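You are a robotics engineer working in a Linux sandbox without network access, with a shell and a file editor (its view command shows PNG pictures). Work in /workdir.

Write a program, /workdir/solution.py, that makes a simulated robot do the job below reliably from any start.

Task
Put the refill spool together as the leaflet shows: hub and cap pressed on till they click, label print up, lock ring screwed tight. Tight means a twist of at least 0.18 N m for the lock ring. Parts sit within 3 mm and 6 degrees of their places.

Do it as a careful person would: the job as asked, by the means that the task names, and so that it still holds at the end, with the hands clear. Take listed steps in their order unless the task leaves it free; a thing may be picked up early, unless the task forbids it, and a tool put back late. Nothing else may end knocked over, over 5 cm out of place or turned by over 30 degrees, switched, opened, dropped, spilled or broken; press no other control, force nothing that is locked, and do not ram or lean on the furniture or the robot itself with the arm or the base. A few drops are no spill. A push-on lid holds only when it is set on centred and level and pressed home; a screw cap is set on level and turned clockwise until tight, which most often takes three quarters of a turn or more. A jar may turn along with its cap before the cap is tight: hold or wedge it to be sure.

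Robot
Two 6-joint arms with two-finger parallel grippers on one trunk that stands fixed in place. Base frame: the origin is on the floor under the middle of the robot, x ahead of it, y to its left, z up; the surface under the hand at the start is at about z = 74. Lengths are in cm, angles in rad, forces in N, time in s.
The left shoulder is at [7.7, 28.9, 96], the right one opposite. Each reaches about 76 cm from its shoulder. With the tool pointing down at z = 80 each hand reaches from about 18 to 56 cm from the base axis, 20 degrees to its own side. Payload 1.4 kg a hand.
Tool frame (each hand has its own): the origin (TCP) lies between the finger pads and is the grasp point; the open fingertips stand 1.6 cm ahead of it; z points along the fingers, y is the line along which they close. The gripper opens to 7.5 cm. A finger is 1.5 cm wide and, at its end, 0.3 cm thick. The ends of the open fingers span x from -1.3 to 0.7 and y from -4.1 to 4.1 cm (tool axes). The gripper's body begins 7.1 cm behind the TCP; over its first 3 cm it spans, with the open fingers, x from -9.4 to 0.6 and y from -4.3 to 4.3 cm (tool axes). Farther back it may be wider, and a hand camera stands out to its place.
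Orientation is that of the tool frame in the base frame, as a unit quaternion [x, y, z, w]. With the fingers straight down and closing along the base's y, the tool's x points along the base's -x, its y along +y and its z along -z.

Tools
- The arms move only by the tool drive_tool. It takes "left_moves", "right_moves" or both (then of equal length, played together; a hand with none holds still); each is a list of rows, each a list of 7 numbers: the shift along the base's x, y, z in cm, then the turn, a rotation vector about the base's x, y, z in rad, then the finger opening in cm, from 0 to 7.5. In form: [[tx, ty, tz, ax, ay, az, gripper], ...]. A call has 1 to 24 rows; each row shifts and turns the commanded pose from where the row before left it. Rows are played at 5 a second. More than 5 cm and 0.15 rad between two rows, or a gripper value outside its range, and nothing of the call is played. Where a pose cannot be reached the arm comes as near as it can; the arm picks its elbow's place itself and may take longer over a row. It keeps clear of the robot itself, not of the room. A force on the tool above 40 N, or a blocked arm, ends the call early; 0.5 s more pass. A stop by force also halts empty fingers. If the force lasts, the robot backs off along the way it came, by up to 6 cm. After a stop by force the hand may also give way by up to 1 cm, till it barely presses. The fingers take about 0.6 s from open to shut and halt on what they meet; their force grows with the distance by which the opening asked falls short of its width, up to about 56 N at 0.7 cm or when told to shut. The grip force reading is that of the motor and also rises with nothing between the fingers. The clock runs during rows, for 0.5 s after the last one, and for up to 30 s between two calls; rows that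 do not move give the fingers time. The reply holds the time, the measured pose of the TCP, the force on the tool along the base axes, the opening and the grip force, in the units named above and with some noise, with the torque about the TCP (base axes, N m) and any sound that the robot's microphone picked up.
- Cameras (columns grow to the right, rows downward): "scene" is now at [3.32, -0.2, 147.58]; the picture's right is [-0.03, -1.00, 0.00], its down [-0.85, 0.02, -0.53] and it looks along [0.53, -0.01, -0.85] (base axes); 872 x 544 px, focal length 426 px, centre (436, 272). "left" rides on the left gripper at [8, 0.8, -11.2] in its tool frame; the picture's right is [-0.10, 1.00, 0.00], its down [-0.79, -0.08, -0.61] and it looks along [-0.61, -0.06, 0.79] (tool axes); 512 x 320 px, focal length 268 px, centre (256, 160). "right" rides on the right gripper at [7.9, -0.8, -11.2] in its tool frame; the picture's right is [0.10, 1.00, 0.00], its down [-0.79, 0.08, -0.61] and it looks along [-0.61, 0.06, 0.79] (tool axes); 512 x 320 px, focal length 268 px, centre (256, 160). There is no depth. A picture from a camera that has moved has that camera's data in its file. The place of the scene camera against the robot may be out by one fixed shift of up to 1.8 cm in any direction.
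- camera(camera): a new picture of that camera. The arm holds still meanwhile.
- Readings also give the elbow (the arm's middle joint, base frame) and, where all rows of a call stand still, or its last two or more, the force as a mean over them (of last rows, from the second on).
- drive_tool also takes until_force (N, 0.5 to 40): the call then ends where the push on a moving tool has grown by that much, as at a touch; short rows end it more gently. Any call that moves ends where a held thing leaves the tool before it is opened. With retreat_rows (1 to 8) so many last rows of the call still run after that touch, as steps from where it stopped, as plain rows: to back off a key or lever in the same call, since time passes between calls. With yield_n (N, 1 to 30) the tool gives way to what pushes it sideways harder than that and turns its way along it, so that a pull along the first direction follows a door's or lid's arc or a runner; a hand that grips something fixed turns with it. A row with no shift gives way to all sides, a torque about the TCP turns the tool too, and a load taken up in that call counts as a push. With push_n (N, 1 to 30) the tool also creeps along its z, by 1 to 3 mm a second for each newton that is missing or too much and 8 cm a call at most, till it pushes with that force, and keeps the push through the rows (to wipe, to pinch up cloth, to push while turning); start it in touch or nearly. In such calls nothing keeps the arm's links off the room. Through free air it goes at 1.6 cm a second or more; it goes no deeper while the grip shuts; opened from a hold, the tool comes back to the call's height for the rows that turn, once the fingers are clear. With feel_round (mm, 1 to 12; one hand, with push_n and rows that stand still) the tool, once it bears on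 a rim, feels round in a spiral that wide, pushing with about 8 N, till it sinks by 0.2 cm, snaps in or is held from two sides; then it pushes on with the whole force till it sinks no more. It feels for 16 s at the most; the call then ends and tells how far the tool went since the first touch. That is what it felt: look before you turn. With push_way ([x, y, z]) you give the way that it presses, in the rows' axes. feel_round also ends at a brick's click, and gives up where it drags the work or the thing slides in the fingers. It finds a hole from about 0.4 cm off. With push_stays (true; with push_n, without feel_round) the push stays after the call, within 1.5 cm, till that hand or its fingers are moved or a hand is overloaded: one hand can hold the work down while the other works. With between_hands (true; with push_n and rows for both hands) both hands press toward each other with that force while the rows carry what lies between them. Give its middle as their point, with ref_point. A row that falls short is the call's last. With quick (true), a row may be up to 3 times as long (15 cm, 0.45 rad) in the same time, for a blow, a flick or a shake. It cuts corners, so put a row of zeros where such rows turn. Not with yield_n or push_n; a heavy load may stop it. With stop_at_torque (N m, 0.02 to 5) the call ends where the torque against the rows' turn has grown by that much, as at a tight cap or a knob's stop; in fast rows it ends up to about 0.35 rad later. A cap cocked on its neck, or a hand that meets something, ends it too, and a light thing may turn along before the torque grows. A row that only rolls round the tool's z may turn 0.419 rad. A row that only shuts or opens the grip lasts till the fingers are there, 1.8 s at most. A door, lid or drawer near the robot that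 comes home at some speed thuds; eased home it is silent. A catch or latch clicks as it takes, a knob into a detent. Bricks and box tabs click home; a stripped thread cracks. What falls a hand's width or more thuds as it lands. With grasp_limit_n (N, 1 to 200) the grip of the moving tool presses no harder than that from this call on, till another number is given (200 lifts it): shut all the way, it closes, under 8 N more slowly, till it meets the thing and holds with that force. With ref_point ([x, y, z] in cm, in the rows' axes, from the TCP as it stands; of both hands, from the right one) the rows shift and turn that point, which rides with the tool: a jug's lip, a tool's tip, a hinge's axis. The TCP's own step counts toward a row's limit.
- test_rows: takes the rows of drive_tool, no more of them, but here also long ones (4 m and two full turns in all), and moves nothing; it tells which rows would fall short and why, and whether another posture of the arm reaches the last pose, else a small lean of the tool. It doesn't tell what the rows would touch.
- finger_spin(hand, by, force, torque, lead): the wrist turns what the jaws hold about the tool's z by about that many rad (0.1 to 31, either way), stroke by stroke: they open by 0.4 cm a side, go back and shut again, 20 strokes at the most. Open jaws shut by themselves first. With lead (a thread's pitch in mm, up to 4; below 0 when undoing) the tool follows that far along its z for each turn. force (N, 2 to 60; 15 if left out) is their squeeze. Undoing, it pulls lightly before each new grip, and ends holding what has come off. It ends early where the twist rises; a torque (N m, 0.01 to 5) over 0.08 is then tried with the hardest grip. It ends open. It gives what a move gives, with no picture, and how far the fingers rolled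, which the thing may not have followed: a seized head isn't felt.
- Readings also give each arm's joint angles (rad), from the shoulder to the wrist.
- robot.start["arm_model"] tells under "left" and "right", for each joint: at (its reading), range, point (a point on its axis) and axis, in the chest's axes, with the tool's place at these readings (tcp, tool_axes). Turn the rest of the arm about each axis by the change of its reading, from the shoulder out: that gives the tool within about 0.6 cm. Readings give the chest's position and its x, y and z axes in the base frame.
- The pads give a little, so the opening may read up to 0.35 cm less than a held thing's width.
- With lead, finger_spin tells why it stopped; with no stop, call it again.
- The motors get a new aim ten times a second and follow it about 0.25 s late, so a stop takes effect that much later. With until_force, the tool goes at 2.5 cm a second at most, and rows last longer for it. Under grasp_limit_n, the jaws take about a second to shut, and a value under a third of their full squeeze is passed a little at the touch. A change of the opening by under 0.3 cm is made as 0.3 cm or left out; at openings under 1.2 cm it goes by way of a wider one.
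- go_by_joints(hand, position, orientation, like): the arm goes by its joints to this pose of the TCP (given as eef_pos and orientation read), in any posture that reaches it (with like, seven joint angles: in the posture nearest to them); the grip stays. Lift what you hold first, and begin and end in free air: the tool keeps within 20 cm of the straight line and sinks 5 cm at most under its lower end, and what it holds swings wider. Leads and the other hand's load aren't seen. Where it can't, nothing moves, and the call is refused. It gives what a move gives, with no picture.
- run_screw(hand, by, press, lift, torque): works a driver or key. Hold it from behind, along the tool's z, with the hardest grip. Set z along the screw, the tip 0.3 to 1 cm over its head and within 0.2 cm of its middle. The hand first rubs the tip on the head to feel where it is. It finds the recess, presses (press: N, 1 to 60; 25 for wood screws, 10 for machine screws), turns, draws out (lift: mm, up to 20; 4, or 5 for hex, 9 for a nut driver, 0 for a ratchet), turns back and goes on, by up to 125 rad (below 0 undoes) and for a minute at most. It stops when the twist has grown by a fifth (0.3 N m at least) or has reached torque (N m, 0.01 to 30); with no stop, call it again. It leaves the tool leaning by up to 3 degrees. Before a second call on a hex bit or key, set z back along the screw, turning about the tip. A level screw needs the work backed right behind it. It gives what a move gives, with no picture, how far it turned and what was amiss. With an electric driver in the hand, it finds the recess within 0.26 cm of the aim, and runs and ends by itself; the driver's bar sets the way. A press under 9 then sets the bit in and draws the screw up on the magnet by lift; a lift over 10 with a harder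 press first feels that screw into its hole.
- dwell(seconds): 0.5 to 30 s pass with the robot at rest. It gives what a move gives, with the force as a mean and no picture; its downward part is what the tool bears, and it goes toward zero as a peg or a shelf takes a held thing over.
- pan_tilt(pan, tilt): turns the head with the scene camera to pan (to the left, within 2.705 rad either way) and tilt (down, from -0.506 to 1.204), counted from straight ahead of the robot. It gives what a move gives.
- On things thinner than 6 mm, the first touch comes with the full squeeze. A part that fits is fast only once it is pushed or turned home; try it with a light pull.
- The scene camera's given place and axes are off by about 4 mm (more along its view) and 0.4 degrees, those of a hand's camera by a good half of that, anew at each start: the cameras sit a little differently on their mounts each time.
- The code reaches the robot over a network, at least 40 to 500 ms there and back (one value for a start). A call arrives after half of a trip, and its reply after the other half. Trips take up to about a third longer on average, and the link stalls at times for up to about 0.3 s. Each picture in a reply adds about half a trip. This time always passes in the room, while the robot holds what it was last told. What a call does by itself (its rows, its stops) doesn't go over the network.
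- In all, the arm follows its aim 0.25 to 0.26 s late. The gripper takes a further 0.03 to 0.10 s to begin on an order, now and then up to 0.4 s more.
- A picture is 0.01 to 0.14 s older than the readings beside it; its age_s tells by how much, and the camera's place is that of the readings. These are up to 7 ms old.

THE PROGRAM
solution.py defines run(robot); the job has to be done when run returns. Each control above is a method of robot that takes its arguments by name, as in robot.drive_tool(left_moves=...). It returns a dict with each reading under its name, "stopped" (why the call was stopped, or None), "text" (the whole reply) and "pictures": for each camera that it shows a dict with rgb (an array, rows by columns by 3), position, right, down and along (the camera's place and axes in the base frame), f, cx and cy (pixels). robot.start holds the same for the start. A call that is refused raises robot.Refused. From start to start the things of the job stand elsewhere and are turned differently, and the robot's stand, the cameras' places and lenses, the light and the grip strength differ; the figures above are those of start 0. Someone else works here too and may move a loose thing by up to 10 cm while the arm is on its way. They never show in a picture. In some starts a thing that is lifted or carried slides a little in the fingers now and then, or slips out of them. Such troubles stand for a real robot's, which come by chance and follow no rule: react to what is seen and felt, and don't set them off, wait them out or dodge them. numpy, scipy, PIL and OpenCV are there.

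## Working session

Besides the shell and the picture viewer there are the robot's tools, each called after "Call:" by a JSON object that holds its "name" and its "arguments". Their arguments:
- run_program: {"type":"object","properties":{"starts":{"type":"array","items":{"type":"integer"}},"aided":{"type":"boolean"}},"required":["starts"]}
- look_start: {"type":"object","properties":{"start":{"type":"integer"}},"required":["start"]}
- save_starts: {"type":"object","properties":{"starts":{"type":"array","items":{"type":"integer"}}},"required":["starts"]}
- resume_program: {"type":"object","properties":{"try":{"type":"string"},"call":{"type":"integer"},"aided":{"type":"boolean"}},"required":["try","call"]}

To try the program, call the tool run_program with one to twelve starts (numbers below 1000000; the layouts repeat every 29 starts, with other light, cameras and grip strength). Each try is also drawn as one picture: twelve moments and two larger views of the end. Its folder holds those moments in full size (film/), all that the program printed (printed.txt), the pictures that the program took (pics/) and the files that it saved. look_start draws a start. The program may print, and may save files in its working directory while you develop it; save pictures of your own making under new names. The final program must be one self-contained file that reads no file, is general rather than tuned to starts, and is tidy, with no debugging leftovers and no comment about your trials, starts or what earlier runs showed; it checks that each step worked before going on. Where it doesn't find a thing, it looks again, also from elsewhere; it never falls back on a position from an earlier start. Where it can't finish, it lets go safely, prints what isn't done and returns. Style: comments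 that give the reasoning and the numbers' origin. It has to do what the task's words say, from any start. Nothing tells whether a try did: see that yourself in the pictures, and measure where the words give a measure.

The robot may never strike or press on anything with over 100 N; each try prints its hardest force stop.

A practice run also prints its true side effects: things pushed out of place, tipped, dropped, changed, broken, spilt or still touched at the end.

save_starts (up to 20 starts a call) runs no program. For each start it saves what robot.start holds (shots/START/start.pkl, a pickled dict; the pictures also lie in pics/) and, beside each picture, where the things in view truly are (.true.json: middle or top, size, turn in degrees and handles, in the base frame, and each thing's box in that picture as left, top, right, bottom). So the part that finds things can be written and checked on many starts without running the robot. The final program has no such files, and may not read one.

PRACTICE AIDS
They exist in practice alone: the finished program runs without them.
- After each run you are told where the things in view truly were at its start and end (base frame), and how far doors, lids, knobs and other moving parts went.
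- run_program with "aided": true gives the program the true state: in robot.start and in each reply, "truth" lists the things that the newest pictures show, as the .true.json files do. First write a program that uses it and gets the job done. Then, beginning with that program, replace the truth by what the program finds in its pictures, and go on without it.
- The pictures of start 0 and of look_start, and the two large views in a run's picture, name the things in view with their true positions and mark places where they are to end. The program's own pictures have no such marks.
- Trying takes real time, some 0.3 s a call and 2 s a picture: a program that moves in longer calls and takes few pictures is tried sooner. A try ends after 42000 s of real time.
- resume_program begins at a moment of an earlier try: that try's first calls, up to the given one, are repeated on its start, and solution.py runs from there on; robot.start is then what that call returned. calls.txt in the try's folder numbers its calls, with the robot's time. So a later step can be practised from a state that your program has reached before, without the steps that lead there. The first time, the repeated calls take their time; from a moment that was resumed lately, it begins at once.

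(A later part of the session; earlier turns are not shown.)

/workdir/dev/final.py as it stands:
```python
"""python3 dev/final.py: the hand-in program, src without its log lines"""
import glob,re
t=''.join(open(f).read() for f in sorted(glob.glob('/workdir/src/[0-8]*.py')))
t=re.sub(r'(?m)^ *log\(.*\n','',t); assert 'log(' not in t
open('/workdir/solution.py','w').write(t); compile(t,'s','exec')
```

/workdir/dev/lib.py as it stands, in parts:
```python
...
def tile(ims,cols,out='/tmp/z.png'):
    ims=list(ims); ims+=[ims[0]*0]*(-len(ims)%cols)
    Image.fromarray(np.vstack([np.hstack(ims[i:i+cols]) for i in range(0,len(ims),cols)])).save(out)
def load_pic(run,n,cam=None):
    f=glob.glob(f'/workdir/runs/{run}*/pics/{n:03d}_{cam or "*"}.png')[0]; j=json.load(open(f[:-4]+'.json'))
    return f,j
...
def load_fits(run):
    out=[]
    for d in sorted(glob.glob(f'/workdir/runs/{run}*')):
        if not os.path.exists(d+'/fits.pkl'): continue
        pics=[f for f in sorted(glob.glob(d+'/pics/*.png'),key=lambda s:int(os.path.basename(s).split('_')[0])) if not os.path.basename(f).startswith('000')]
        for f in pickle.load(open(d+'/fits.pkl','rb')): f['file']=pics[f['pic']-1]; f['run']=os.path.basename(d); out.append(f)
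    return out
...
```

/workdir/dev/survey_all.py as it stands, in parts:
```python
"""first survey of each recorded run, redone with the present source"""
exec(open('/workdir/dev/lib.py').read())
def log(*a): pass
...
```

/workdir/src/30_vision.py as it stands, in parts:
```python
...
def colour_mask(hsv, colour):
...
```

Call:
{"name": "resume_program", "arguments": {"try": "042_start77", "call": 835, "aided": true}}

```text
start 77: the program ran to its end; ended at 1610 s after 194 calls; force stops 0; side effects: none; picture: runs/044_start77/film.png
truly, at the start (base frame, cm): lower flange middle [53.0, 2.0, 74.6], turned -49.0 degrees; filament refill middle [55.7, 34.4, 76.2], turned 2.0 degrees; upper flange middle [54.4, -23.8, 76.4], turned -103.0 degrees; label ring middle [41.8, -33.3, 76.3], turned -103.0 degrees; desiccant cartridge middle [57.1, 22.7, 76.8], turned -85.0 degrees; refill hub middle [41.8, 31.7, 77.2], turned 165.0 degrees; lock ring middle [41.0, -23.2, 75.1], turned 88.0 degrees; hub cap middle [57.6, -38.9, 75.3], turned 172.0 degrees; flange tray middle [49.4, -27.6, 75.1], turned -103.0 degrees; refill tray middle [50.4, 30.7, 74.6], turned -85.0 degrees
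truly, at the end (base frame, cm): lower flange middle [34.3, -0.7, 74.6], turned -71.0 degrees; filament refill middle [34.3, -0.9, 76.2], turned -27.0 degrees; upper flange middle [34.3, -0.7, 78.4], turned -71.0 degrees; label ring middle [34.3, -0.7, 78.7], turned -35.0 degrees; desiccant cartridge middle [34.3, -0.7, 76.8], turned -24.0 degrees; refill hub middle [34.3, -0.7, 77.2], turned 107.0 degrees; lock ring middle [34.3, -0.7, 79.5], turned 146.0 degrees; hub cap middle [57.6, -38.9, 75.3], turned 172.0 degrees; near end flap middle [40.0, 73.5, 74.1], turned to 150.0 degrees (shut 0.0, open 170.0); refill tray middle [50.4, 30.7, 74.6], turned -85.0 degrees; flange tray middle [49.4, -27.6, 75.1], turned -103.0 degrees
truly, parts that move: near end flap turns from 0 (shut) to 170 (open) degrees: 150 at the start, 150 to 150 on the way, 150 at the end
Trying again: the desiccant cartridge cannot be taken where it lies.
done
```

```bash
cd /workdir && ls runs | tail -5 && cut -c1-180 runs/044_start77/debug.txt | head -60
```

```text
042_start74
042_start75
042_start76
042_start77
044_start77
  7 l spot upper  true [34.3 -0.7 78.2] t0 s0.84 [34.47 -1.27 77.53] lean[ 0.47 -0.01]
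  7 l survey desicc true [36.7  8.4 73.7] t90 s0.73 [38.65  8.39 75.56] lean[-54.41 -17.19]
 10 l spot desicc true [36.7  8.4 73.7] t90 s0.93 [38.84  8.43 75.47] lean[-55.12 -15.57]
 13 l spot desicc true [36.7  8.4 73.7] t90 s0.91 [39.14  8.5  75.14] lean[-54.8 -16.7]
 16 l spot desicc true [36.7  8.4 73.7] t90 s0.91 [38.94  8.61 75.42] lean[-54.74 -16.91]
 19 l spot desicc true [36.7  8.4 73.7] t90 s0.85 [38.97  8.52 75.46] lean[-55.02 -15.7 ]
 22 l spot desicc true [36.7  8.4 73.7] t90 s0.96 [39.01  8.61 75.43] lean[-54.97 -16.14]
 22 l draw [0. 0.]
 40 l SETBACK the desiccant cartridge cannot be taken where it lies
 47 l spot upper  true [34.3 -0.7 78.2] t0 s0.84 [34.53 -1.27 77.4 ] lean[ 0.27 -0.03]
 47 l survey desicc true [38.3 12.7 73.8] t90 s0.81 [40.29 12.62 75.46] lean[-54.77 -15.82]
 50 l spot desicc true [38.3 12.7 73.8] t90 s0.88 [40.68 12.92 75.42] lean[-54.88 -15.91]
 56 l spot desicc true [38.3 12.7 73.8] t90 s0.87 [40.69 12.77 75.44] lean[-54.88 -16.17]
 58 l grasp [ 0.29  0.42 -1.  ]
 64 l state [ 0.15 -0.04 -0.09] p[37.14 11.63 75.98] F[-1.8  1.6  0.9] Tz 0.01 op 5.08 gf 0.0 
 66 l shut p[37.17 11.56 75.86] F[-2.   0.4  0.5] Tz -0.04 op 2.81 gf 19.1 
 68 l load desicc true [38.6 12.3 76.1] t90 s0.93 [40.96 12.51 77.87] lean[-54.67 -16.94] [-0.01  0.04  0.05]
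 68 l aside -1.21 False
 72 l load desicc true [44.1 10.6 76.3] t93 s0.93 [45.11  7.63 77.94] lean[-22.44  52.72] [-0.03  0.02  0.05]
 85 l spot desicc true [44.6 10.5 73.7] t90 s0.94 [45.52  7.61 75.49] lean[-22.51  52.67]
 89 l spot desicc true [44.6 10.5 73.7] t90 s0.93 [45.53  7.74 75.31] lean[-22.33  52.73]
 93 l spot desicc true [44.6 10.5 73.7] t90 s0.89 [45.52  7.8  75.52] lean[-22.58  52.65]
 97 l grasp [-1.26  0.7  -1.  ]
103 l state [ 0.13 -0.02  0.04] p[44.04 11.53 76.31] F[-1.4  1.   0.9] Tz -0.01 op 5.11 gf 0.1 
105 l shut p[44.07 11.56 76.23] F[-1.1 -0.1 -0.2] Tz 0.0 op 2.77 gf 19.2 
107 l aside -0.87 False
125 l spot desicc true [33.6 18.1 74. ] t180 s0.93 [33.38 17.67 74.13] lean[ 0. -0.]
129 l spot desicc true [33.6 18.1 74. ] t180 s0.90 [33.36 17.59 73.97] lean[ 0.11 -0.22]
132 l spot desicc true [33.6 18.1 74. ] t180 s0.91 [33.36 17.52 73.99] lean[ 0.22 -0.19]
134 l grasp [-0.41  0.   -1.  ]
137 l state [ 0.13 -0.08  0.01] p[33.49 17.43 79.1 ] F[-1.   1.4  1. ] Tz 0.0 op 5.08 gf 0.1 
139 l shut p[33.54 17.38 79.09] F[-0.4  1.9  0.2] Tz 0.02 op 2.81 gf 19.5 
141 l load desicc true [34.1 17.8 76.4] t179 s0.87 [33.88 17.24 76.42] lean[-0.52 -0.69] [-0.01  0.03  0.07]
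145 l load desicc true [34.9 -0.8 82.4] t180 s0.81 [34.66 -1.46 82.61] lean[0.15 0.15] [ 0.03  0.01 -0.03]
145 l spot upper  true [34.3 -0.7 78.2] t0 s0.92 [33.99 -1.3  78.37] lean[0.18 0.08]
145 l neck hub true [34.3 -0.7 74.4] t0 s0.79 [33.98 -1.36 74.57] lean[-0.    0.04]
148 l load desicc true [34.4 -1.  81.8] t179 s0.85 [34.12 -1.56 82.09] lean[-0.19  0.45] [ 0.03  0.   -0.04]
148 l spot upper  true [34.3 -0.7 78.2] t0 s0.92 [34.   -1.27 78.44] lean[ 0.18 -0.09]
148 l neck hub true [34.3 -0.7 74.4] t0 s0.68 [33.99 -1.29 74.64] lean[-0.    0.01]
155 l load desicc true [34.1 -0.7 80.8] t179 s0.92 [33.89 -1.23 81.02] lean[ 1.04 -0.72] [-0.01 -0.01 -0.  ]
155 l spot upper  true [34.3 -0.7 78.2] t0 s0.93 [34.08 -1.25 78.37] lean[ 0.07 -0.04]
155 l neck hub true [34.3 -0.7 74.4] t0 s0.68 [34.   -1.28 74.57] lean[-0.01 -0.  ]
158 l aim desicc believed [-0.02 -0.04  6.02] true [-0.1 -0.1  5.9] err 0.10 lean [ 1.04 -0.87] t179
166 l state 0.12 p[34.33 -1.63 82.37] F[-1.   1.7  0.1] Tz 0.01 op 2.81 gf 19.9 
171 l spot upper  true [34.3 -0.7 78.2] t0 s0.89 [34.24 -1.18 78.4 ] lean[0.01 0.17]
171 l neck hub true [34.3 -0.7 74.4] t0 s0.94 [34.21 -1.2  74.61] lean[-0.01  0.01]
171 l cover 1.0
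184 l state -0.01 p[34.22 -1.18 80.98] F[-1.1  2.4  0.2] Tz 0.01 op 0.0 gf 11.8 
188 l spot upper  true [34.3 -0.7 78.2] t0 s0.90 [34.19 -1.19 78.39] lean[0.03 0.11]
188 l neck hub true [34.3 -0.7 74.4] t0 s0.96 [34.17 -1.22 74.59] lean[-0.    0.01]
188 l bare 0.0
188 l cover 1.0
```

```bash
cd /workdir && python3 dev/final.py && cp solution.py /tmp/solution_045.py && rm -rf /tmp/src_bak10 && cp -r src /tmp/src_bak10 && python3 -m pyflakes solution.py 2>/dev/null; wc -l solution.py; awk 'length>104' solution.py | head; grep -n "open(\|pickle\|truth" solution.py
```

```text
1989 solution.py
                    arm.joints_for(goal.moved(step)) is not None for step in (0, UP * 7, 5 * unit(off)))):
```

Call:
{"name": "run_program", "arguments": {"starts": [200,201,202,203,204,205,206,207,208,209,210,211]}}

```text
start 200: the program ran to its end; ended at 978 s after 661 calls; force stops 0; side effects: none; picture: runs/045_start200/film.png
truly, at the start (base frame, cm): lower flange middle [47.7, 7.7, 74.6], turned -2.0 degrees; filament refill middle [51.1, 41.9, 76.2], turned -177.0 degrees; upper flange middle [55.3, -16.4, 76.4], turned -85.0 degrees; label ring middle [46.0, -29.2, 76.3], turned -85.0 degrees; desiccant cartridge middle [52.1, 27.9, 76.8], turned 29.0 degrees; refill hub middle [44.2, 27.5, 77.2], turned -87.0 degrees; lock ring middle [44.0, -19.1, 75.1], turned 42.0 degrees; hub cap middle [57.1, -39.6, 74.9], turned 86.0 degrees; flange tray middle [51.6, -21.5, 75.1], turned -85.0 degrees; refill tray middle [50.7, 35.4, 74.6], turned -87.0 degrees; near end flap middle [40.0, 78.5, 74.1], turned to 150.0 degrees (shut 0.0, open 170.0)
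truly, at the end (base frame, cm): lower flange middle [34.2, 1.8, 74.6], turned -59.0 degrees; filament refill middle [34.3, 1.9, 76.2], turned 136.0 degrees; upper flange middle [34.2, 1.8, 78.4], turned -21.0 degrees; label ring middle [34.2, 1.8, 78.7], turned -65.0 degrees; refill hub middle [34.2, 1.8, 77.2], turned -147.0 degrees; lock ring middle [34.2, 1.8, 79.5], turned 52.0 degrees; hub cap middle [34.2, 1.8, 80.3], turned -135.0 degrees; near end flap middle [40.0, 78.5, 74.1], turned to 150.0 degrees (shut 0.0, open 170.0); refill tray middle [50.7, 35.4, 74.6], turned -87.0 degrees; flange tray middle [51.6, -21.5, 75.1], turned -85.0 degrees
truly, parts that move: near end flap turns from 0 (shut) to 170 (open) degrees: 150 at the start, 150 to 150 on the way, 150 at the end
The spool is put together.

start 201: the program ran to its end; ended at 1079 s after 817 calls; force stops 0; side effects: none; picture: runs/045_start201/film.png
truly, at the start (base frame, cm): lower flange middle [52.7, 2.0, 74.6], turned -179.0 degrees; filament refill middle [54.1, 48.7, 76.2], turned 11.0 degrees; upper flange middle [55.7, -18.2, 76.4], turned -87.0 degrees; label ring middle [46.2, -30.7, 76.3], turned -87.0 degrees; desiccant cartridge middle [61.3, 37.3, 76.8], turned -122.0 degrees; refill hub middle [32.7, 30.8, 76.8], turned -36.0 degrees; lock ring middle [39.6, -2.3, 74.7], turned 152.0 degrees; hub cap middle [59.4, -33.3, 75.3], turned -81.0 degrees; flange tray middle [52.0, -23.2, 75.1], turned -87.0 degrees; refill tray middle [52.5, 41.7, 74.6], turned -88.0 degrees
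truly, at the end (base frame, cm): lower flange middle [32.6, 8.5, 74.6], turned 133.0 degrees; filament refill middle [32.5, 8.6, 76.2], turned -38.0 degrees; upper flange middle [32.5, 8.5, 78.4], turned -107.0 degrees; label ring middle [32.6, 8.6, 78.7], turned -83.0 degrees; refill hub middle [32.6, 8.5, 77.2], turned -120.0 degrees; lock ring middle [32.6, 8.5, 79.5], turned 114.0 degrees; hub cap middle [32.6, 8.5, 80.3], turned 21.0 degrees; refill tray middle [52.5, 41.7, 74.6], turned -88.0 degrees; flange tray middle [52.0, -23.2, 75.1], turned -87.0 degrees; near end flap middle [40.0, 83.5, 74.1], turned to 150.0 degrees (shut 0.0, open 170.0)
truly, parts that move: near end flap turns from 0 (shut) to 170 (open) degrees: 150 at the start, 150 to 150 on the way, 150 at the end
Trying again: the label ring has not come to sit on its place.
Trying again: the fingers missed the label ring.
Trying again: the cap does not click.
The spool is put together.

start 202: the program ran to its end; ended at 1057 s after 692 calls; force stops 0; side effects: none; picture: runs/045_start202/film.png
truly, at the start (base frame, cm): lower flange middle [46.6, 7.8, 74.6], turned -144.0 degrees; filament refill middle [53.2, 42.0, 76.2], turned -160.0 degrees; upper flange middle [55.6, -24.3, 76.4], turned -91.0 degrees; label ring middle [45.2, -36.2, 76.3], turned -91.0 degrees; desiccant cartridge middle [54.9, 26.9, 76.8], turned -141.0 degrees; refill hub middle [32.4, 31.4, 76.8], turned 91.0 degrees; lock ring middle [34.3, -8.8, 74.7], turned 125.0 degrees; hub cap middle [58.1, -36.1, 75.3], turned 171.0 degrees; refill tray middle [53.3, 36.3, 74.6], turned -90.0 degrees; flange tray middle [51.5, -29.1, 75.1], turned -91.0 degrees; refill spool leaflet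 middle [77.5, 5.0, 87.3], turned -90.0 degrees
truly, at the end (base frame, cm): lower flange middle [35.8, 6.7, 74.6], turned -152.0 degrees; filament refill middle [35.8, 6.7, 76.2], turned 148.0 degrees; upper flange middle [35.8, 6.6, 78.4], turned -29.0 degrees; label ring middle [35.8, 6.7, 78.7], turned -27.0 degrees; refill hub middle [35.8, 6.7, 77.2], turned 49.0 degrees; lock ring middle [35.8, 6.7, 79.5], turned 128.0 degrees; hub cap middle [35.8, 6.7, 80.3], turned -75.0 degrees; refill tray middle [53.3, 36.3, 74.6], turned -90.0 degrees; near end flap middle [40.0, 78.5, 74.1], turned to 150.0 degrees (shut 0.0, open 170.0); flange tray middle [51.5, -29.1, 75.1], turned -91.0 degrees
truly, parts that move: near end flap turns from 0 (shut) to 170 (open) degrees: 150 at the start, 150 to 150 on the way, 150 at the end
The spool is put together.

start 203: the program ran to its end; ended at 916 s after 715 calls; force stops 0; side effects: none; picture: runs/045_start203/film.png
truly, at the start (base frame, cm): lower flange middle [49.5, 4.4, 74.6], turned -85.0 degrees; filament refill middle [55.0, 38.2, 76.2], turned -91.0 degrees; upper flange middle [56.2, -20.4, 76.4], turned -94.0 degrees; label ring middle [45.3, -31.7, 76.3], turned -94.0 degrees; desiccant cartridge middle [54.4, 22.0, 76.8], turned 5.0 degrees; refill hub middle [44.0, 32.1, 77.2], turned 135.0 degrees; lock ring middle [43.4, -22.7, 75.1], turned 89.0 degrees; hub cap middle [53.2, -30.6, 75.3], turned 91.0 degrees; flange tray middle [51.9, -25.0, 75.1], turned -94.0 degrees; refill tray middle [51.9, 33.7, 74.6], turned -91.0 degrees; near end flap middle [40.0, 78.5, 74.1], turned to 150.0 degrees (shut 0.0, open 170.0)
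truly, at the end (base frame, cm): lower flange middle [34.3, -1.5, 74.6], turned -155.0 degrees; filament refill middle [34.2, -1.5, 76.2], turned -146.0 degrees; upper flange middle [34.3, -1.5, 78.4], turned -38.0 degrees; label ring middle [34.3, -1.5, 78.7], turned -22.0 degrees; desiccant cartridge middle [34.3, -1.4, 76.8], turned -128.0 degrees; refill hub middle [34.3, -1.5, 77.2], turned 80.0 degrees; lock ring middle [34.3, -1.5, 79.5], turned 115.0 degrees; hub cap middle [34.3, -1.5, 80.3], turned 135.0 degrees; refill tray middle [51.9, 33.7, 74.6], turned -91.0 degrees; near end flap middle [40.0, 78.5, 74.1], turned to 150.0 degrees (shut 0.0, open 170.0); flange tray middle [51.9, -25.0, 75.1], turned -94.0 degrees
truly, parts that move: near end flap turns from 0 (shut) to 170 (open) degrees: 150 at the start, 150 to 150 on the way, 150 at the end
Trying again: the right arm was stopped: stopped in row 4 (right hand): the held thing left the tool; the commanded pose is now the measured one.
Trying again: the left arm was stopped: stopped in row 2 (left hand): the held thing left the tool; the commanded pose is now the measured one.
The spool is put together.

start 204: the program ran to its end; ended at 804 s after 610 calls; force stops 0; side effects: none; picture: runs/045_start204/film.png
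truly, at the start (base frame, cm): lower flange middle [51.5, 14.3, 74.6], turned 171.0 degrees; filament refill middle [61.9, 42.9, 76.2], turned -88.0 degrees; upper flange middle [61.5, -18.7, 76.4], turned -89.0 degrees; label ring middle [51.5, -30.9, 76.3], turned -89.0 degrees; desiccant cartridge middle [54.9, 31.1, 76.8], turned 1.0 degrees; refill hub middle [48.2, 38.2, 77.2], turned -24.0 degrees; lock ring middle [43.3, -3.0, 74.7], turned 154.0 degrees; hub cap middle [61.1, -34.6, 75.3], turned -53.0 degrees; flange tray middle [57.6, -23.6, 75.1], turned -89.0 degrees
truly, at the end (base frame, cm): lower flange middle [34.8, 8.7, 74.6], turned -154.0 degrees; filament refill middle [34.9, 8.7, 76.2], turned -138.0 degrees; upper flange middle [34.9, 8.8, 78.4], turned -39.0 degrees; label ring middle [34.8, 8.7, 78.7], turned -57.0 degrees; refill hub middle [34.8, 8.8, 77.2], turned -76.0 degrees; lock ring middle [34.8, 8.8, 79.5], turned -158.0 degrees; hub cap middle [34.8, 8.8, 80.3], turned -24.0 degrees; refill tray middle [56.1, 41.4, 74.6], turned -87.0 degrees; near end flap middle [45.0, 83.5, 74.1], turned to 150.0 degrees (shut 0.0, open 170.0)
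truly, parts that move: near end flap turns from 0 (shut) to 170 (open) degrees: 150 at the start, 150 to 150 on the way, 150 at the end
The spool is put together.

start 205: the program ran to its end; ended at 871 s after 701 calls; force stops 0; side effects: none; picture: runs/045_start205/film.png
truly, at the start (base frame, cm): lower flange middle [52.4, 10.8, 74.6], turned -161.0 degrees; filament refill middle [58.6, 48.3, 76.2], turned -88.0 degrees; upper flange middle [61.8, -14.7, 76.4], turned -91.0 degrees; label ring middle [51.4, -26.4, 76.3], turned -91.0 degrees; desiccant cartridge middle [55.4, 37.1, 76.8], turned 105.0 degrees; refill hub middle [45.9, 42.0, 77.2], turned 150.0 degrees; lock ring middle [34.3, -14.8, 74.7], turned -55.0 degrees; hub cap middle [59.9, -30.3, 75.3], turned -148.0 degrees; refill tray middle [55.7, 43.7, 74.6], turned -88.0 degrees
truly, at the end (base frame, cm): lower flange middle [33.4, 3.9, 74.6], turned 105.0 degrees; filament refill middle [33.5, 3.9, 76.2], turned -78.0 degrees; upper flange middle [33.4, 3.9, 78.4], turned -14.0 degrees; label ring middle [33.4, 3.9, 78.7], turned -48.0 degrees; refill hub middle [33.4, 3.9, 77.2], turned 90.0 degrees; lock ring middle [33.4, 3.9, 79.5], turned -36.0 degrees; hub cap middle [33.4, 3.9, 80.3], turned -147.0 degrees; refill tray middle [55.7, 43.7, 74.6], turned -88.0 degrees
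truly, parts that move: near end flap turns from 0 (shut) to 170 (open) degrees: 150 at the start, 150 to 150 on the way, 150 at the end
The spool is put together.

start 206: the program ran to its end; ended at 953 s after 621 calls; force stops 0; side effects: none; picture: runs/045_start206/film.png
truly, at the start (base frame, cm): lower flange middle [50.5, 5.2, 74.6], turned 67.0 degrees; filament refill middle [52.6, 47.9, 76.2], turned -86.0 degrees; upper flange middle [53.9, -15.5, 76.4], turned -87.0 degrees; label ring middle [44.3, -28.0, 76.3], turned -87.0 degrees; desiccant cartridge middle [50.8, 36.0, 76.8], turned -102.0 degrees; refill hub middle [41.4, 40.3, 77.2], turned 79.0 degrees; lock ring middle [40.2, -10.9, 75.1], turned 152.0 degrees; hub cap middle [65.0, -31.5, 75.2], turned -103.0 degrees; refill tray middle [49.9, 43.2, 74.6], turned -86.0 degrees; flange tray middle [50.1, -20.5, 75.1], turned -87.0 degrees
truly, at the end (base frame, cm): lower flange middle [32.9, 5.3, 74.6], turned 137.0 degrees; filament refill middle [33.0, 5.4, 76.2], turned -121.0 degrees; upper flange middle [32.9, 5.2, 78.4], turned -79.0 degrees; label ring middle [32.9, 5.3, 78.7], turned -47.0 degrees; refill hub middle [32.9, 5.3, 77.2], turned 18.0 degrees; lock ring middle [32.9, 5.3, 79.5], turned 134.0 degrees; hub cap middle [32.9, 5.3, 80.3], turned -54.0 degrees; refill tray middle [49.9, 43.2, 74.6], turned -86.0 degrees; near end flap middle [40.0, 83.5, 74.1], turned to 150.0 degrees (shut 0.0, open 170.0); flange tray middle [50.1, -20.5, 75.1], turned -87.0 degrees
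truly, parts that move: near end flap turns from 0 (shut) to 170 (open) degrees: 150 at the start, 150 to 150 on the way, 150 at the end
The spool is put together.

start 207: the program ran to its end; ended at 890 s after 672 calls; force stops 0; side effects: none; picture: runs/045_start207/film.png
truly, at the start (base frame, cm): lower flange middle [50.5, 4.2, 74.6], turned -170.0 degrees; filament refill middle [55.9, 36.7, 76.2], turned -93.0 degrees; upper flange middle [56.7, -29.4, 76.4], turned -97.0 degrees; label ring middle [45.0, -40.0, 76.3], turned -97.0 degrees; desiccant cartridge middle [53.0, 27.1, 76.8], turned 39.0 degrees; refill hub middle [43.3, 30.9, 77.2], turned 178.0 degrees; lock ring middle [40.2, -10.5, 74.7], turned 23.0 degrees; hub cap middle [63.3, -11.7, 74.9], turned 162.0 degrees; flange tray middle [52.1, -33.6, 75.1], turned -97.0 degrees; refill tray middle [52.7, 32.4, 74.6], turned -93.0 degrees
truly, at the end (base frame, cm): lower flange middle [33.4, 5.5, 74.6], turned -100.0 degrees; filament refill middle [33.4, 5.6, 76.2], turned -122.0 degrees; upper flange middle [33.5, 5.5, 78.4], turned -24.0 degrees; label ring middle [33.4, 5.5, 78.7], turned -77.0 degrees; refill hub middle [33.4, 5.5, 77.2], turned 97.0 degrees; lock ring middle [33.4, 5.5, 79.5], turned 0.0 degrees; hub cap middle [33.4, 5.5, 80.3], turned -163.0 degrees; near end flap middle [40.0, 73.5, 74.1], turned to 150.0 degrees (shut 0.0, open 170.0); flange tray middle [52.1, -33.6, 75.1], turned -97.0 degrees; refill tray middle [52.7, 32.4, 74.6], turned -93.0 degrees
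truly, parts that move: near end flap turns from 0 (shut) to 170 (open) degrees: 150 at the start, 150 to 150 on the way, 150 at the end
Trying again: the hub has not come to sit on its place.
The spool is put together.

start 208: the program ran to its end; ended at 817 s after 633 calls; force stops 0; side effects: none; picture: runs/045_start208/film.png
truly, at the start (base frame, cm): lower flange middle [49.8, 6.9, 74.6], turned 0.0 degrees; filament refill middle [56.4, 42.7, 76.2], turned 73.0 degrees; upper flange middle [55.0, -25.4, 76.4], turned -92.0 degrees; label ring middle [44.5, -37.1, 76.3], turned -92.0 degrees; desiccant cartridge middle [52.9, 26.9, 76.8], turned -145.0 degrees; refill hub middle [44.3, 27.6, 77.2], turned -86.0 degrees; lock ring middle [37.1, -8.8, 74.7], turned 178.0 degrees; hub cap middle [60.4, -40.1, 75.3], turned -77.0 degrees; flange tray middle [50.9, -30.1, 75.1], turned -92.0 degrees; refill tray middle [50.8, 35.5, 74.6], turned -86.0 degrees
truly, at the end (base frame, cm): lower flange middle [33.5, 6.6, 74.6], turned 32.0 degrees; filament refill middle [33.6, 6.7, 76.2], turned 59.0 degrees; upper flange middle [33.6, 6.6, 78.4], turned -32.0 degrees; label ring middle [33.6, 6.6, 78.7], turned -38.0 degrees; refill hub middle [33.5, 6.6, 77.2], turned -133.0 degrees; lock ring middle [33.5, 6.6, 79.5], turned -178.0 degrees; hub cap middle [33.5, 6.6, 80.3], turned 0.0 degrees; refill tray middle [50.8, 35.5, 74.6], turned -86.0 degrees; flange tray middle [50.9, -30.1, 75.1], turned -92.0 degrees; near end flap middle [40.0, 78.5, 74.1], turned to 150.0 degrees (shut 0.0, open 170.0)
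truly, parts that move: near end flap turns from 0 (shut) to 170 (open) degrees: 150 at the start, 150 to 150 on the way, 150 at the end
The spool is put together.

start 209: the program ran to its end; ended at 944 s after 693 calls; force stops 0; side effects: none; picture: runs/045_start209/film.png
truly, at the start (base frame, cm): lower flange middle [49.7, -2.2, 74.6], turned -93.0 degrees; filament refill middle [57.3, 35.2, 76.2], turned 16.0 degrees; upper flange middle [56.0, -25.7, 76.4], turned -90.0 degrees; label ring middle [45.8, -37.7, 76.3], turned -90.0 degrees; desiccant cartridge middle [51.6, 18.0, 76.8], turned 6.0 degrees; refill hub middle [43.6, 35.0, 77.2], turned 56.0 degrees; lock ring middle [30.5, -21.7, 74.7], turned -41.0 degrees; hub cap middle [56.1, -36.5, 75.3], turned 2.0 degrees; refill tray middle [51.4, 28.0, 74.6], turned -88.0 degrees; flange tray middle [52.0, -30.5, 75.1], turned -90.0 degrees
truly, at the end (base frame, cm): lower flange middle [32.5, -4.6, 74.6], turned 177.0 degrees; filament refill middle [32.5, -4.7, 76.2], turned -98.0 degrees; upper flange middle [32.5, -4.7, 78.4], turned -65.0 degrees; label ring middle [32.5, -4.7, 78.7], turned -45.0 degrees; desiccant cartridge middle [32.6, -4.6, 76.8], turned -65.0 degrees; refill hub middle [32.5, -4.6, 77.2], turned -12.0 degrees; lock ring middle [32.5, -4.6, 79.5], turned -27.0 degrees; hub cap middle [32.5, -4.6, 80.3], turned 148.0 degrees; near end flap middle [40.0, 73.5, 74.1], turned to 150.0 degrees (shut 0.0, open 170.0); flange tray middle [52.0, -30.5, 75.1], turned -90.0 degrees; refill tray middle [51.6, 28.1, 74.6], turned -88.0 degrees
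truly, parts that move: near end flap turns from 0 (shut) to 170 (open) degrees: 150 at the start, 150 to 150 on the way, 150 at the end
Trying again: the fingers missed the refill.
The spool is put together.

start 210: the program ran to its end; ended at 943 s after 672 calls; force stops 0; side effects: none; picture: runs/045_start210/film.png
truly, at the start (base frame, cm): lower flange middle [45.8, 11.7, 74.6], turned -74.0 degrees; filament refill middle [51.2, 50.6, 76.2], turned -98.0 degrees; upper flange middle [53.6, -8.2, 76.4], turned -86.0 degrees; label ring middle [44.3, -20.9, 76.3], turned -86.0 degrees; refill hub middle [29.4, 35.7, 76.8], turned 6.0 degrees; lock ring middle [41.9, -4.4, 75.1], turned 153.0 degrees; hub cap middle [49.5, -30.9, 74.9], turned 3.0 degrees; flange tray middle [50.0, -13.3, 75.1], turned -86.0 degrees
truly, at the end (base frame, cm): lower flange middle [32.8, 10.0, 74.6], turned -71.0 degrees; filament refill middle [32.8, 9.9, 76.2], turned -118.0 degrees; upper flange middle [32.8, 10.0, 78.4], turned -18.0 degrees; label ring middle [32.8, 10.0, 78.7], turned -61.0 degrees; refill hub middle [32.8, 10.0, 77.2], turned 119.0 degrees; lock ring middle [32.8, 10.0, 79.5], turned 146.0 degrees; hub cap middle [32.8, 10.0, 80.3], turned 65.0 degrees; refill tray middle [53.0, 46.1, 74.6], turned -89.0 degrees
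truly, parts that move: near end flap turns from 0 (shut) to 170 (open) degrees: 150 at the start, 150 to 150 on the way, 150 at the end
Trying again: the left arm was stopped: stopped in row 8 (left hand): the held thing left the tool; the commanded pose is now the measured one.
The spool is put together.

start 211: the program ran to its end; ended at 796 s after 614 calls; force stops 0; side effects: none; picture: runs/045_start211/film.png
truly, at the start (base frame, cm): lower flange middle [45.8, 0.8, 74.6], turned 23.0 degrees; filament refill middle [52.5, 39.9, 76.2], turned -85.0 degrees; upper flange middle [54.6, -22.1, 76.4], turned -89.0 degrees; label ring middle [44.6, -34.3, 76.3], turned -89.0 degrees; desiccant cartridge middle [60.0, 24.3, 76.8], turned 176.0 degrees; refill hub middle [42.5, 29.4, 77.2], turned -130.0 degrees; lock ring middle [42.5, -21.1, 75.1], turned -89.0 degrees; hub cap middle [61.4, -32.5, 75.4], turned -83.0 degrees; flange tray middle [50.6, -27.0, 75.1], turned -89.0 degrees; refill tray middle [49.9, 35.2, 74.6], turned -85.0 degrees
truly, at the end (base frame, cm): lower flange middle [33.6, -2.6, 74.6], turned 44.0 degrees; filament refill middle [33.6, -2.5, 76.2], turned -159.0 degrees; upper flange middle [33.6, -2.5, 78.4], turned -76.0 degrees; label ring middle [33.6, -2.5, 78.7], turned -43.0 degrees; desiccant cartridge middle [33.6, -2.5, 76.8], turned 135.0 degrees; refill hub middle [33.6, -2.6, 77.2], turned 172.0 degrees; lock ring middle [33.6, -2.6, 79.5], turned -66.0 degrees; hub cap middle [33.6, -2.6, 80.3], turned -39.0 degrees; refill tray middle [49.9, 35.2, 74.6], turned -85.0 degrees; near end flap middle [40.0, 78.5, 74.1], turned to 150.0 degrees (shut 0.0, open 170.0); flange tray middle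 [50.6, -27.0, 75.1], turned -89.0 degrees
truly, parts that move: near end flap turns from 0 (shut) to 170 (open) degrees: 150 at the start, 150 to 150 on the way, 150 at the end
The spool is put together.
```

```bash
cd /workdir && cmp solution.py /tmp/solution_045.py && echo same; ls runs/045_start201 runs/045_start201/film
```

```text
same
runs/045_start201:
calls.txt
film
film.png
pics
printed.txt
solution.py

runs/045_start201/film:
00_0s.png
01_51s.png
02_89s.png
03_141s.png
04_196s.png
05_309s.png
06_387s.png
07_562s.png
08_658s.png
09_811s.png
10_948s.png
11_1079s.png
```

```bash
cd /workdir && cat > /tmp/chk.py <<'E'
exec(open('/workdir/dev/lib.py').read())
run=sys.argv[1]; ims=[]
for d in sorted(glob.glob(f'/workdir/runs/{run}*')):
    pics=sorted(glob.glob(d+'/pics/*.png'),key=lambda s:int(os.path.basename(s).split('_')[0]))
    pics=[p for p in pics if 'scene' not in p][-40:]
    def load(p): return np.array(Image.open(p).convert('RGB'))
    # last picture with yellow and blue but no red in it, and the very last one
    pick=None
    for p in pics:
        h=cv2.cvtColor(load(p).astype(np.float32),cv2.COLOR_RGB2HSV)
        y,b,r=(colour_mask(h,c) for c in ('yellow','blue','red'))
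        if b.sum()>600:
            cy,cx=np.argwhere(b>0).mean(0).astype(int)
            w=np.s_[max(cy-25,0):cy+25,max(cx-25,0):cx+25]
            if y[w].sum()>300 and r[w].sum()<30: pick=p
    for p in (pick,pics[-1]):
        im=load(p); h=cv2.cvtColor(im.astype(np.float32),cv2.COLOR_RGB2HSV); b=colour_mask(h,'blue')
        cy,cx=np.median(np.argwhere(b>0),0)
        t=cv2.resize(cv2.getRectSubPix(im,(170,170),(float(cx),float(cy))),(255,255),interpolation=cv2.INTER_CUBIC)
        cv2.putText(t,d[-3:]+' '+os.path.basename(p)[:3],(2,14),0,.5,(255,0,255)); ims.append(t)
tile(ims,6)
E
python3 /tmp/chk.py 045
```

```text
(no output)
```

View /tmp/z.png

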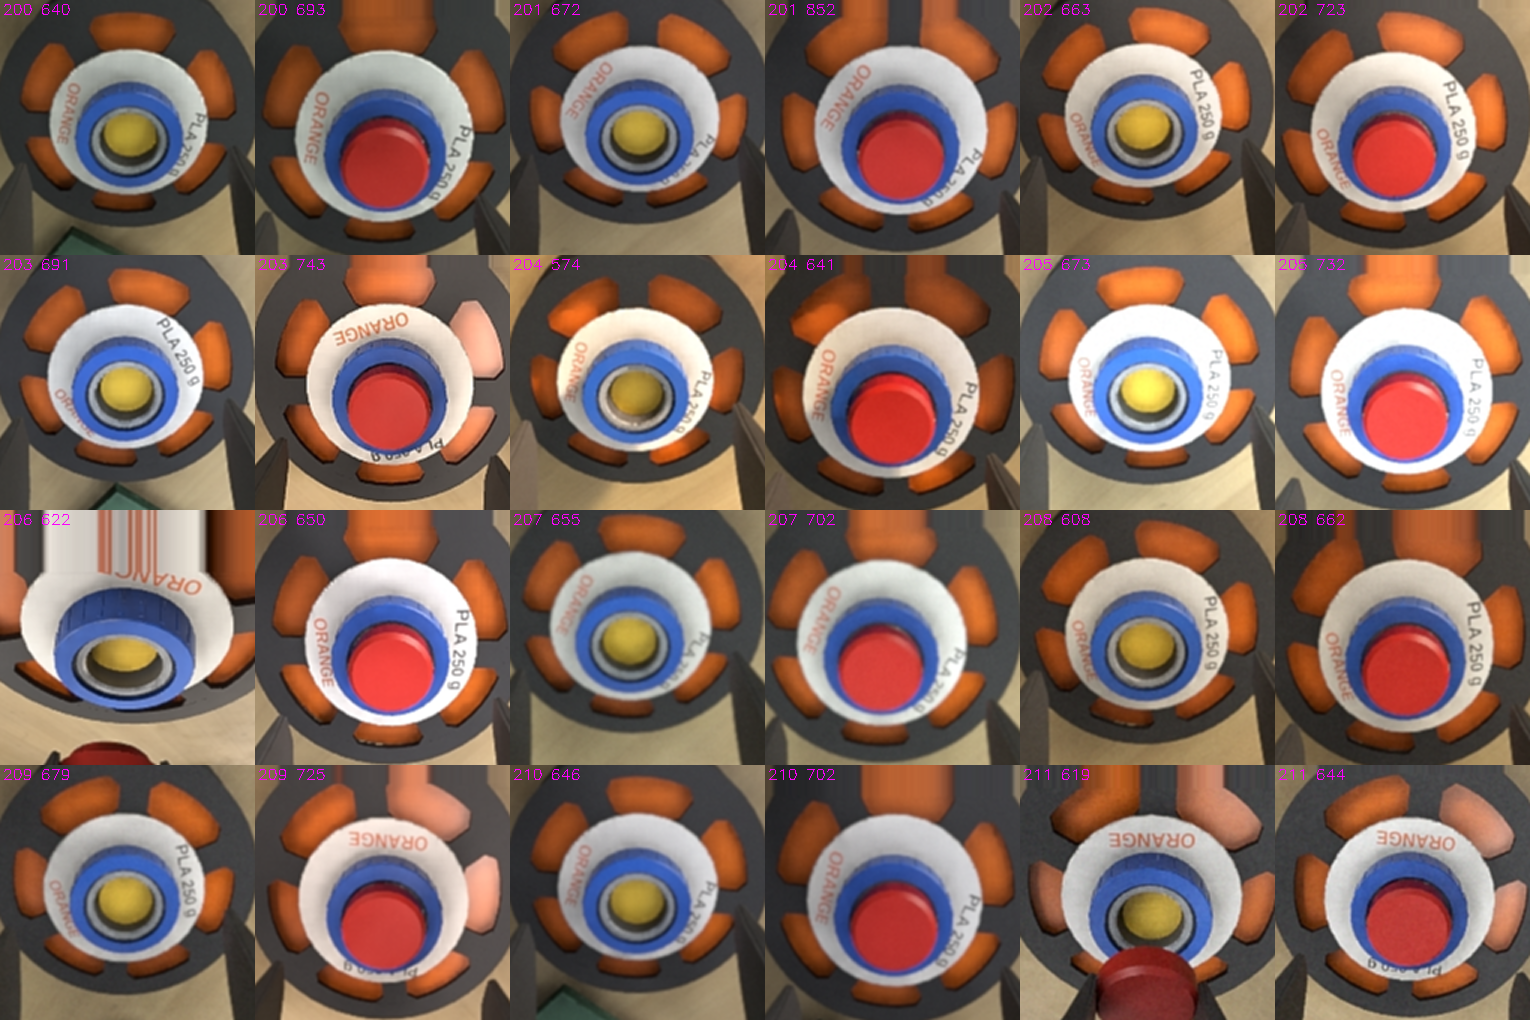

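View /workdir/runs/045_start201/film.png

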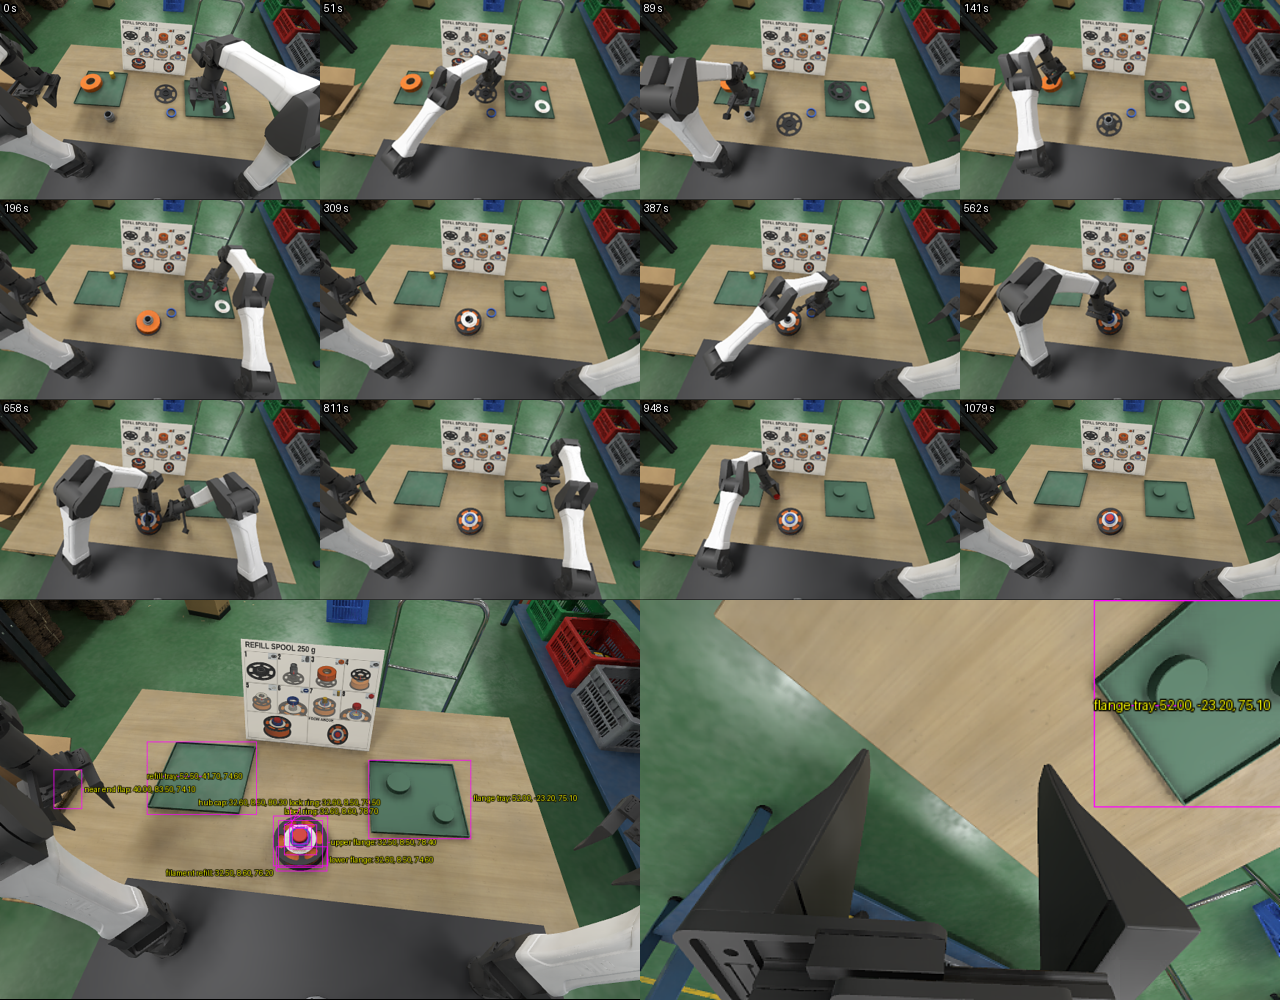

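```bash
cd /workdir && ls runs/045_start201/pics/*.png | xargs -n1 basename | tr '\n' ' '; cat > /tmp/seq.py <<'E'
exec(open('/workdir/dev/lib.py').read())
d,a,b,cols=sys.argv[1],int(sys.argv[2]),int(sys.argv[3]),int(sys.argv[4]); ims=[]
for p in sorted(glob.glob(f'/workdir/runs/{d}/pics/*.png'),key=lambda s:int(os.path.basename(s).split('_')[0])):
    n=int(os.path.basename(p).split('_')[0])
    if a<=n<=b:
        im=cv2.resize(np.array(Image.open(p).convert('RGB')),(320,200),interpolation=cv2.INTER_AREA); cv2.putText(im,os.path.basename(p)[:-4],(2,14),0,.5,(255,0,255)); ims.append(im)
tile(ims,cols,sys.argv[5])
E
python3 /tmp/seq.py 045_start201 675 860 6 /tmp/z.png; python3 /tmp/seq.py 045_start201 205 330 6 /tmp/z2.png
```

```text
000_left.png 000_right.png 000_scene.png 003_scene.png 007_right.png 013_right.png 022_left.png 028_left.png 034_left.png 039_left.png 056_left.png 061_left.png 072_left.png 077_left.png 081_left.png 096_left.png 101_left.png 104_left.png 109_left.png 129_left.png 133_left.png 141_left.png 152_left.png 157_left.png 159_left.png 167_left.png 180_left.png 187_right.png 192_right.png 208_right.png 213_right.png 219_right.png 222_right.png 237_right.png 241_right.png 245_right.png 265_right.png 271_right.png 275_right.png 278_right.png 295_right.png 302_scene.png 306_left.png 310_left.png 313_left.png 317_left.png 335_scene.png 338_left.png 342_left.png 345_left.png 355_left.png 359_left.png 361_left.png 367_left.png 379_left.png 384_left.png 389_left.png 408_left.png 428_left.png 452_left.png 469_left.png 486_right.png 489_right.png 510_left.png 529_left.png 546_left.png 567_left.png 585_left.png 614_left.png 617_left.png 627_left.png 631_left.png 634_left.png 639_left.png 654_left.png 672_left.png 680_right.png 686_right.png 690_right.png 695_right.png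 707_right.png 711_right.png 716_right.png 722_right.png 737_right.png 744_left.png 768_left.png 780_left.png 784_left.png 800_left.png 808_scene.png 811_left.png 814_left.png 825_left.png 829_left.png 831_left.png 834_left.png 849_left.png 852_left.png 
```

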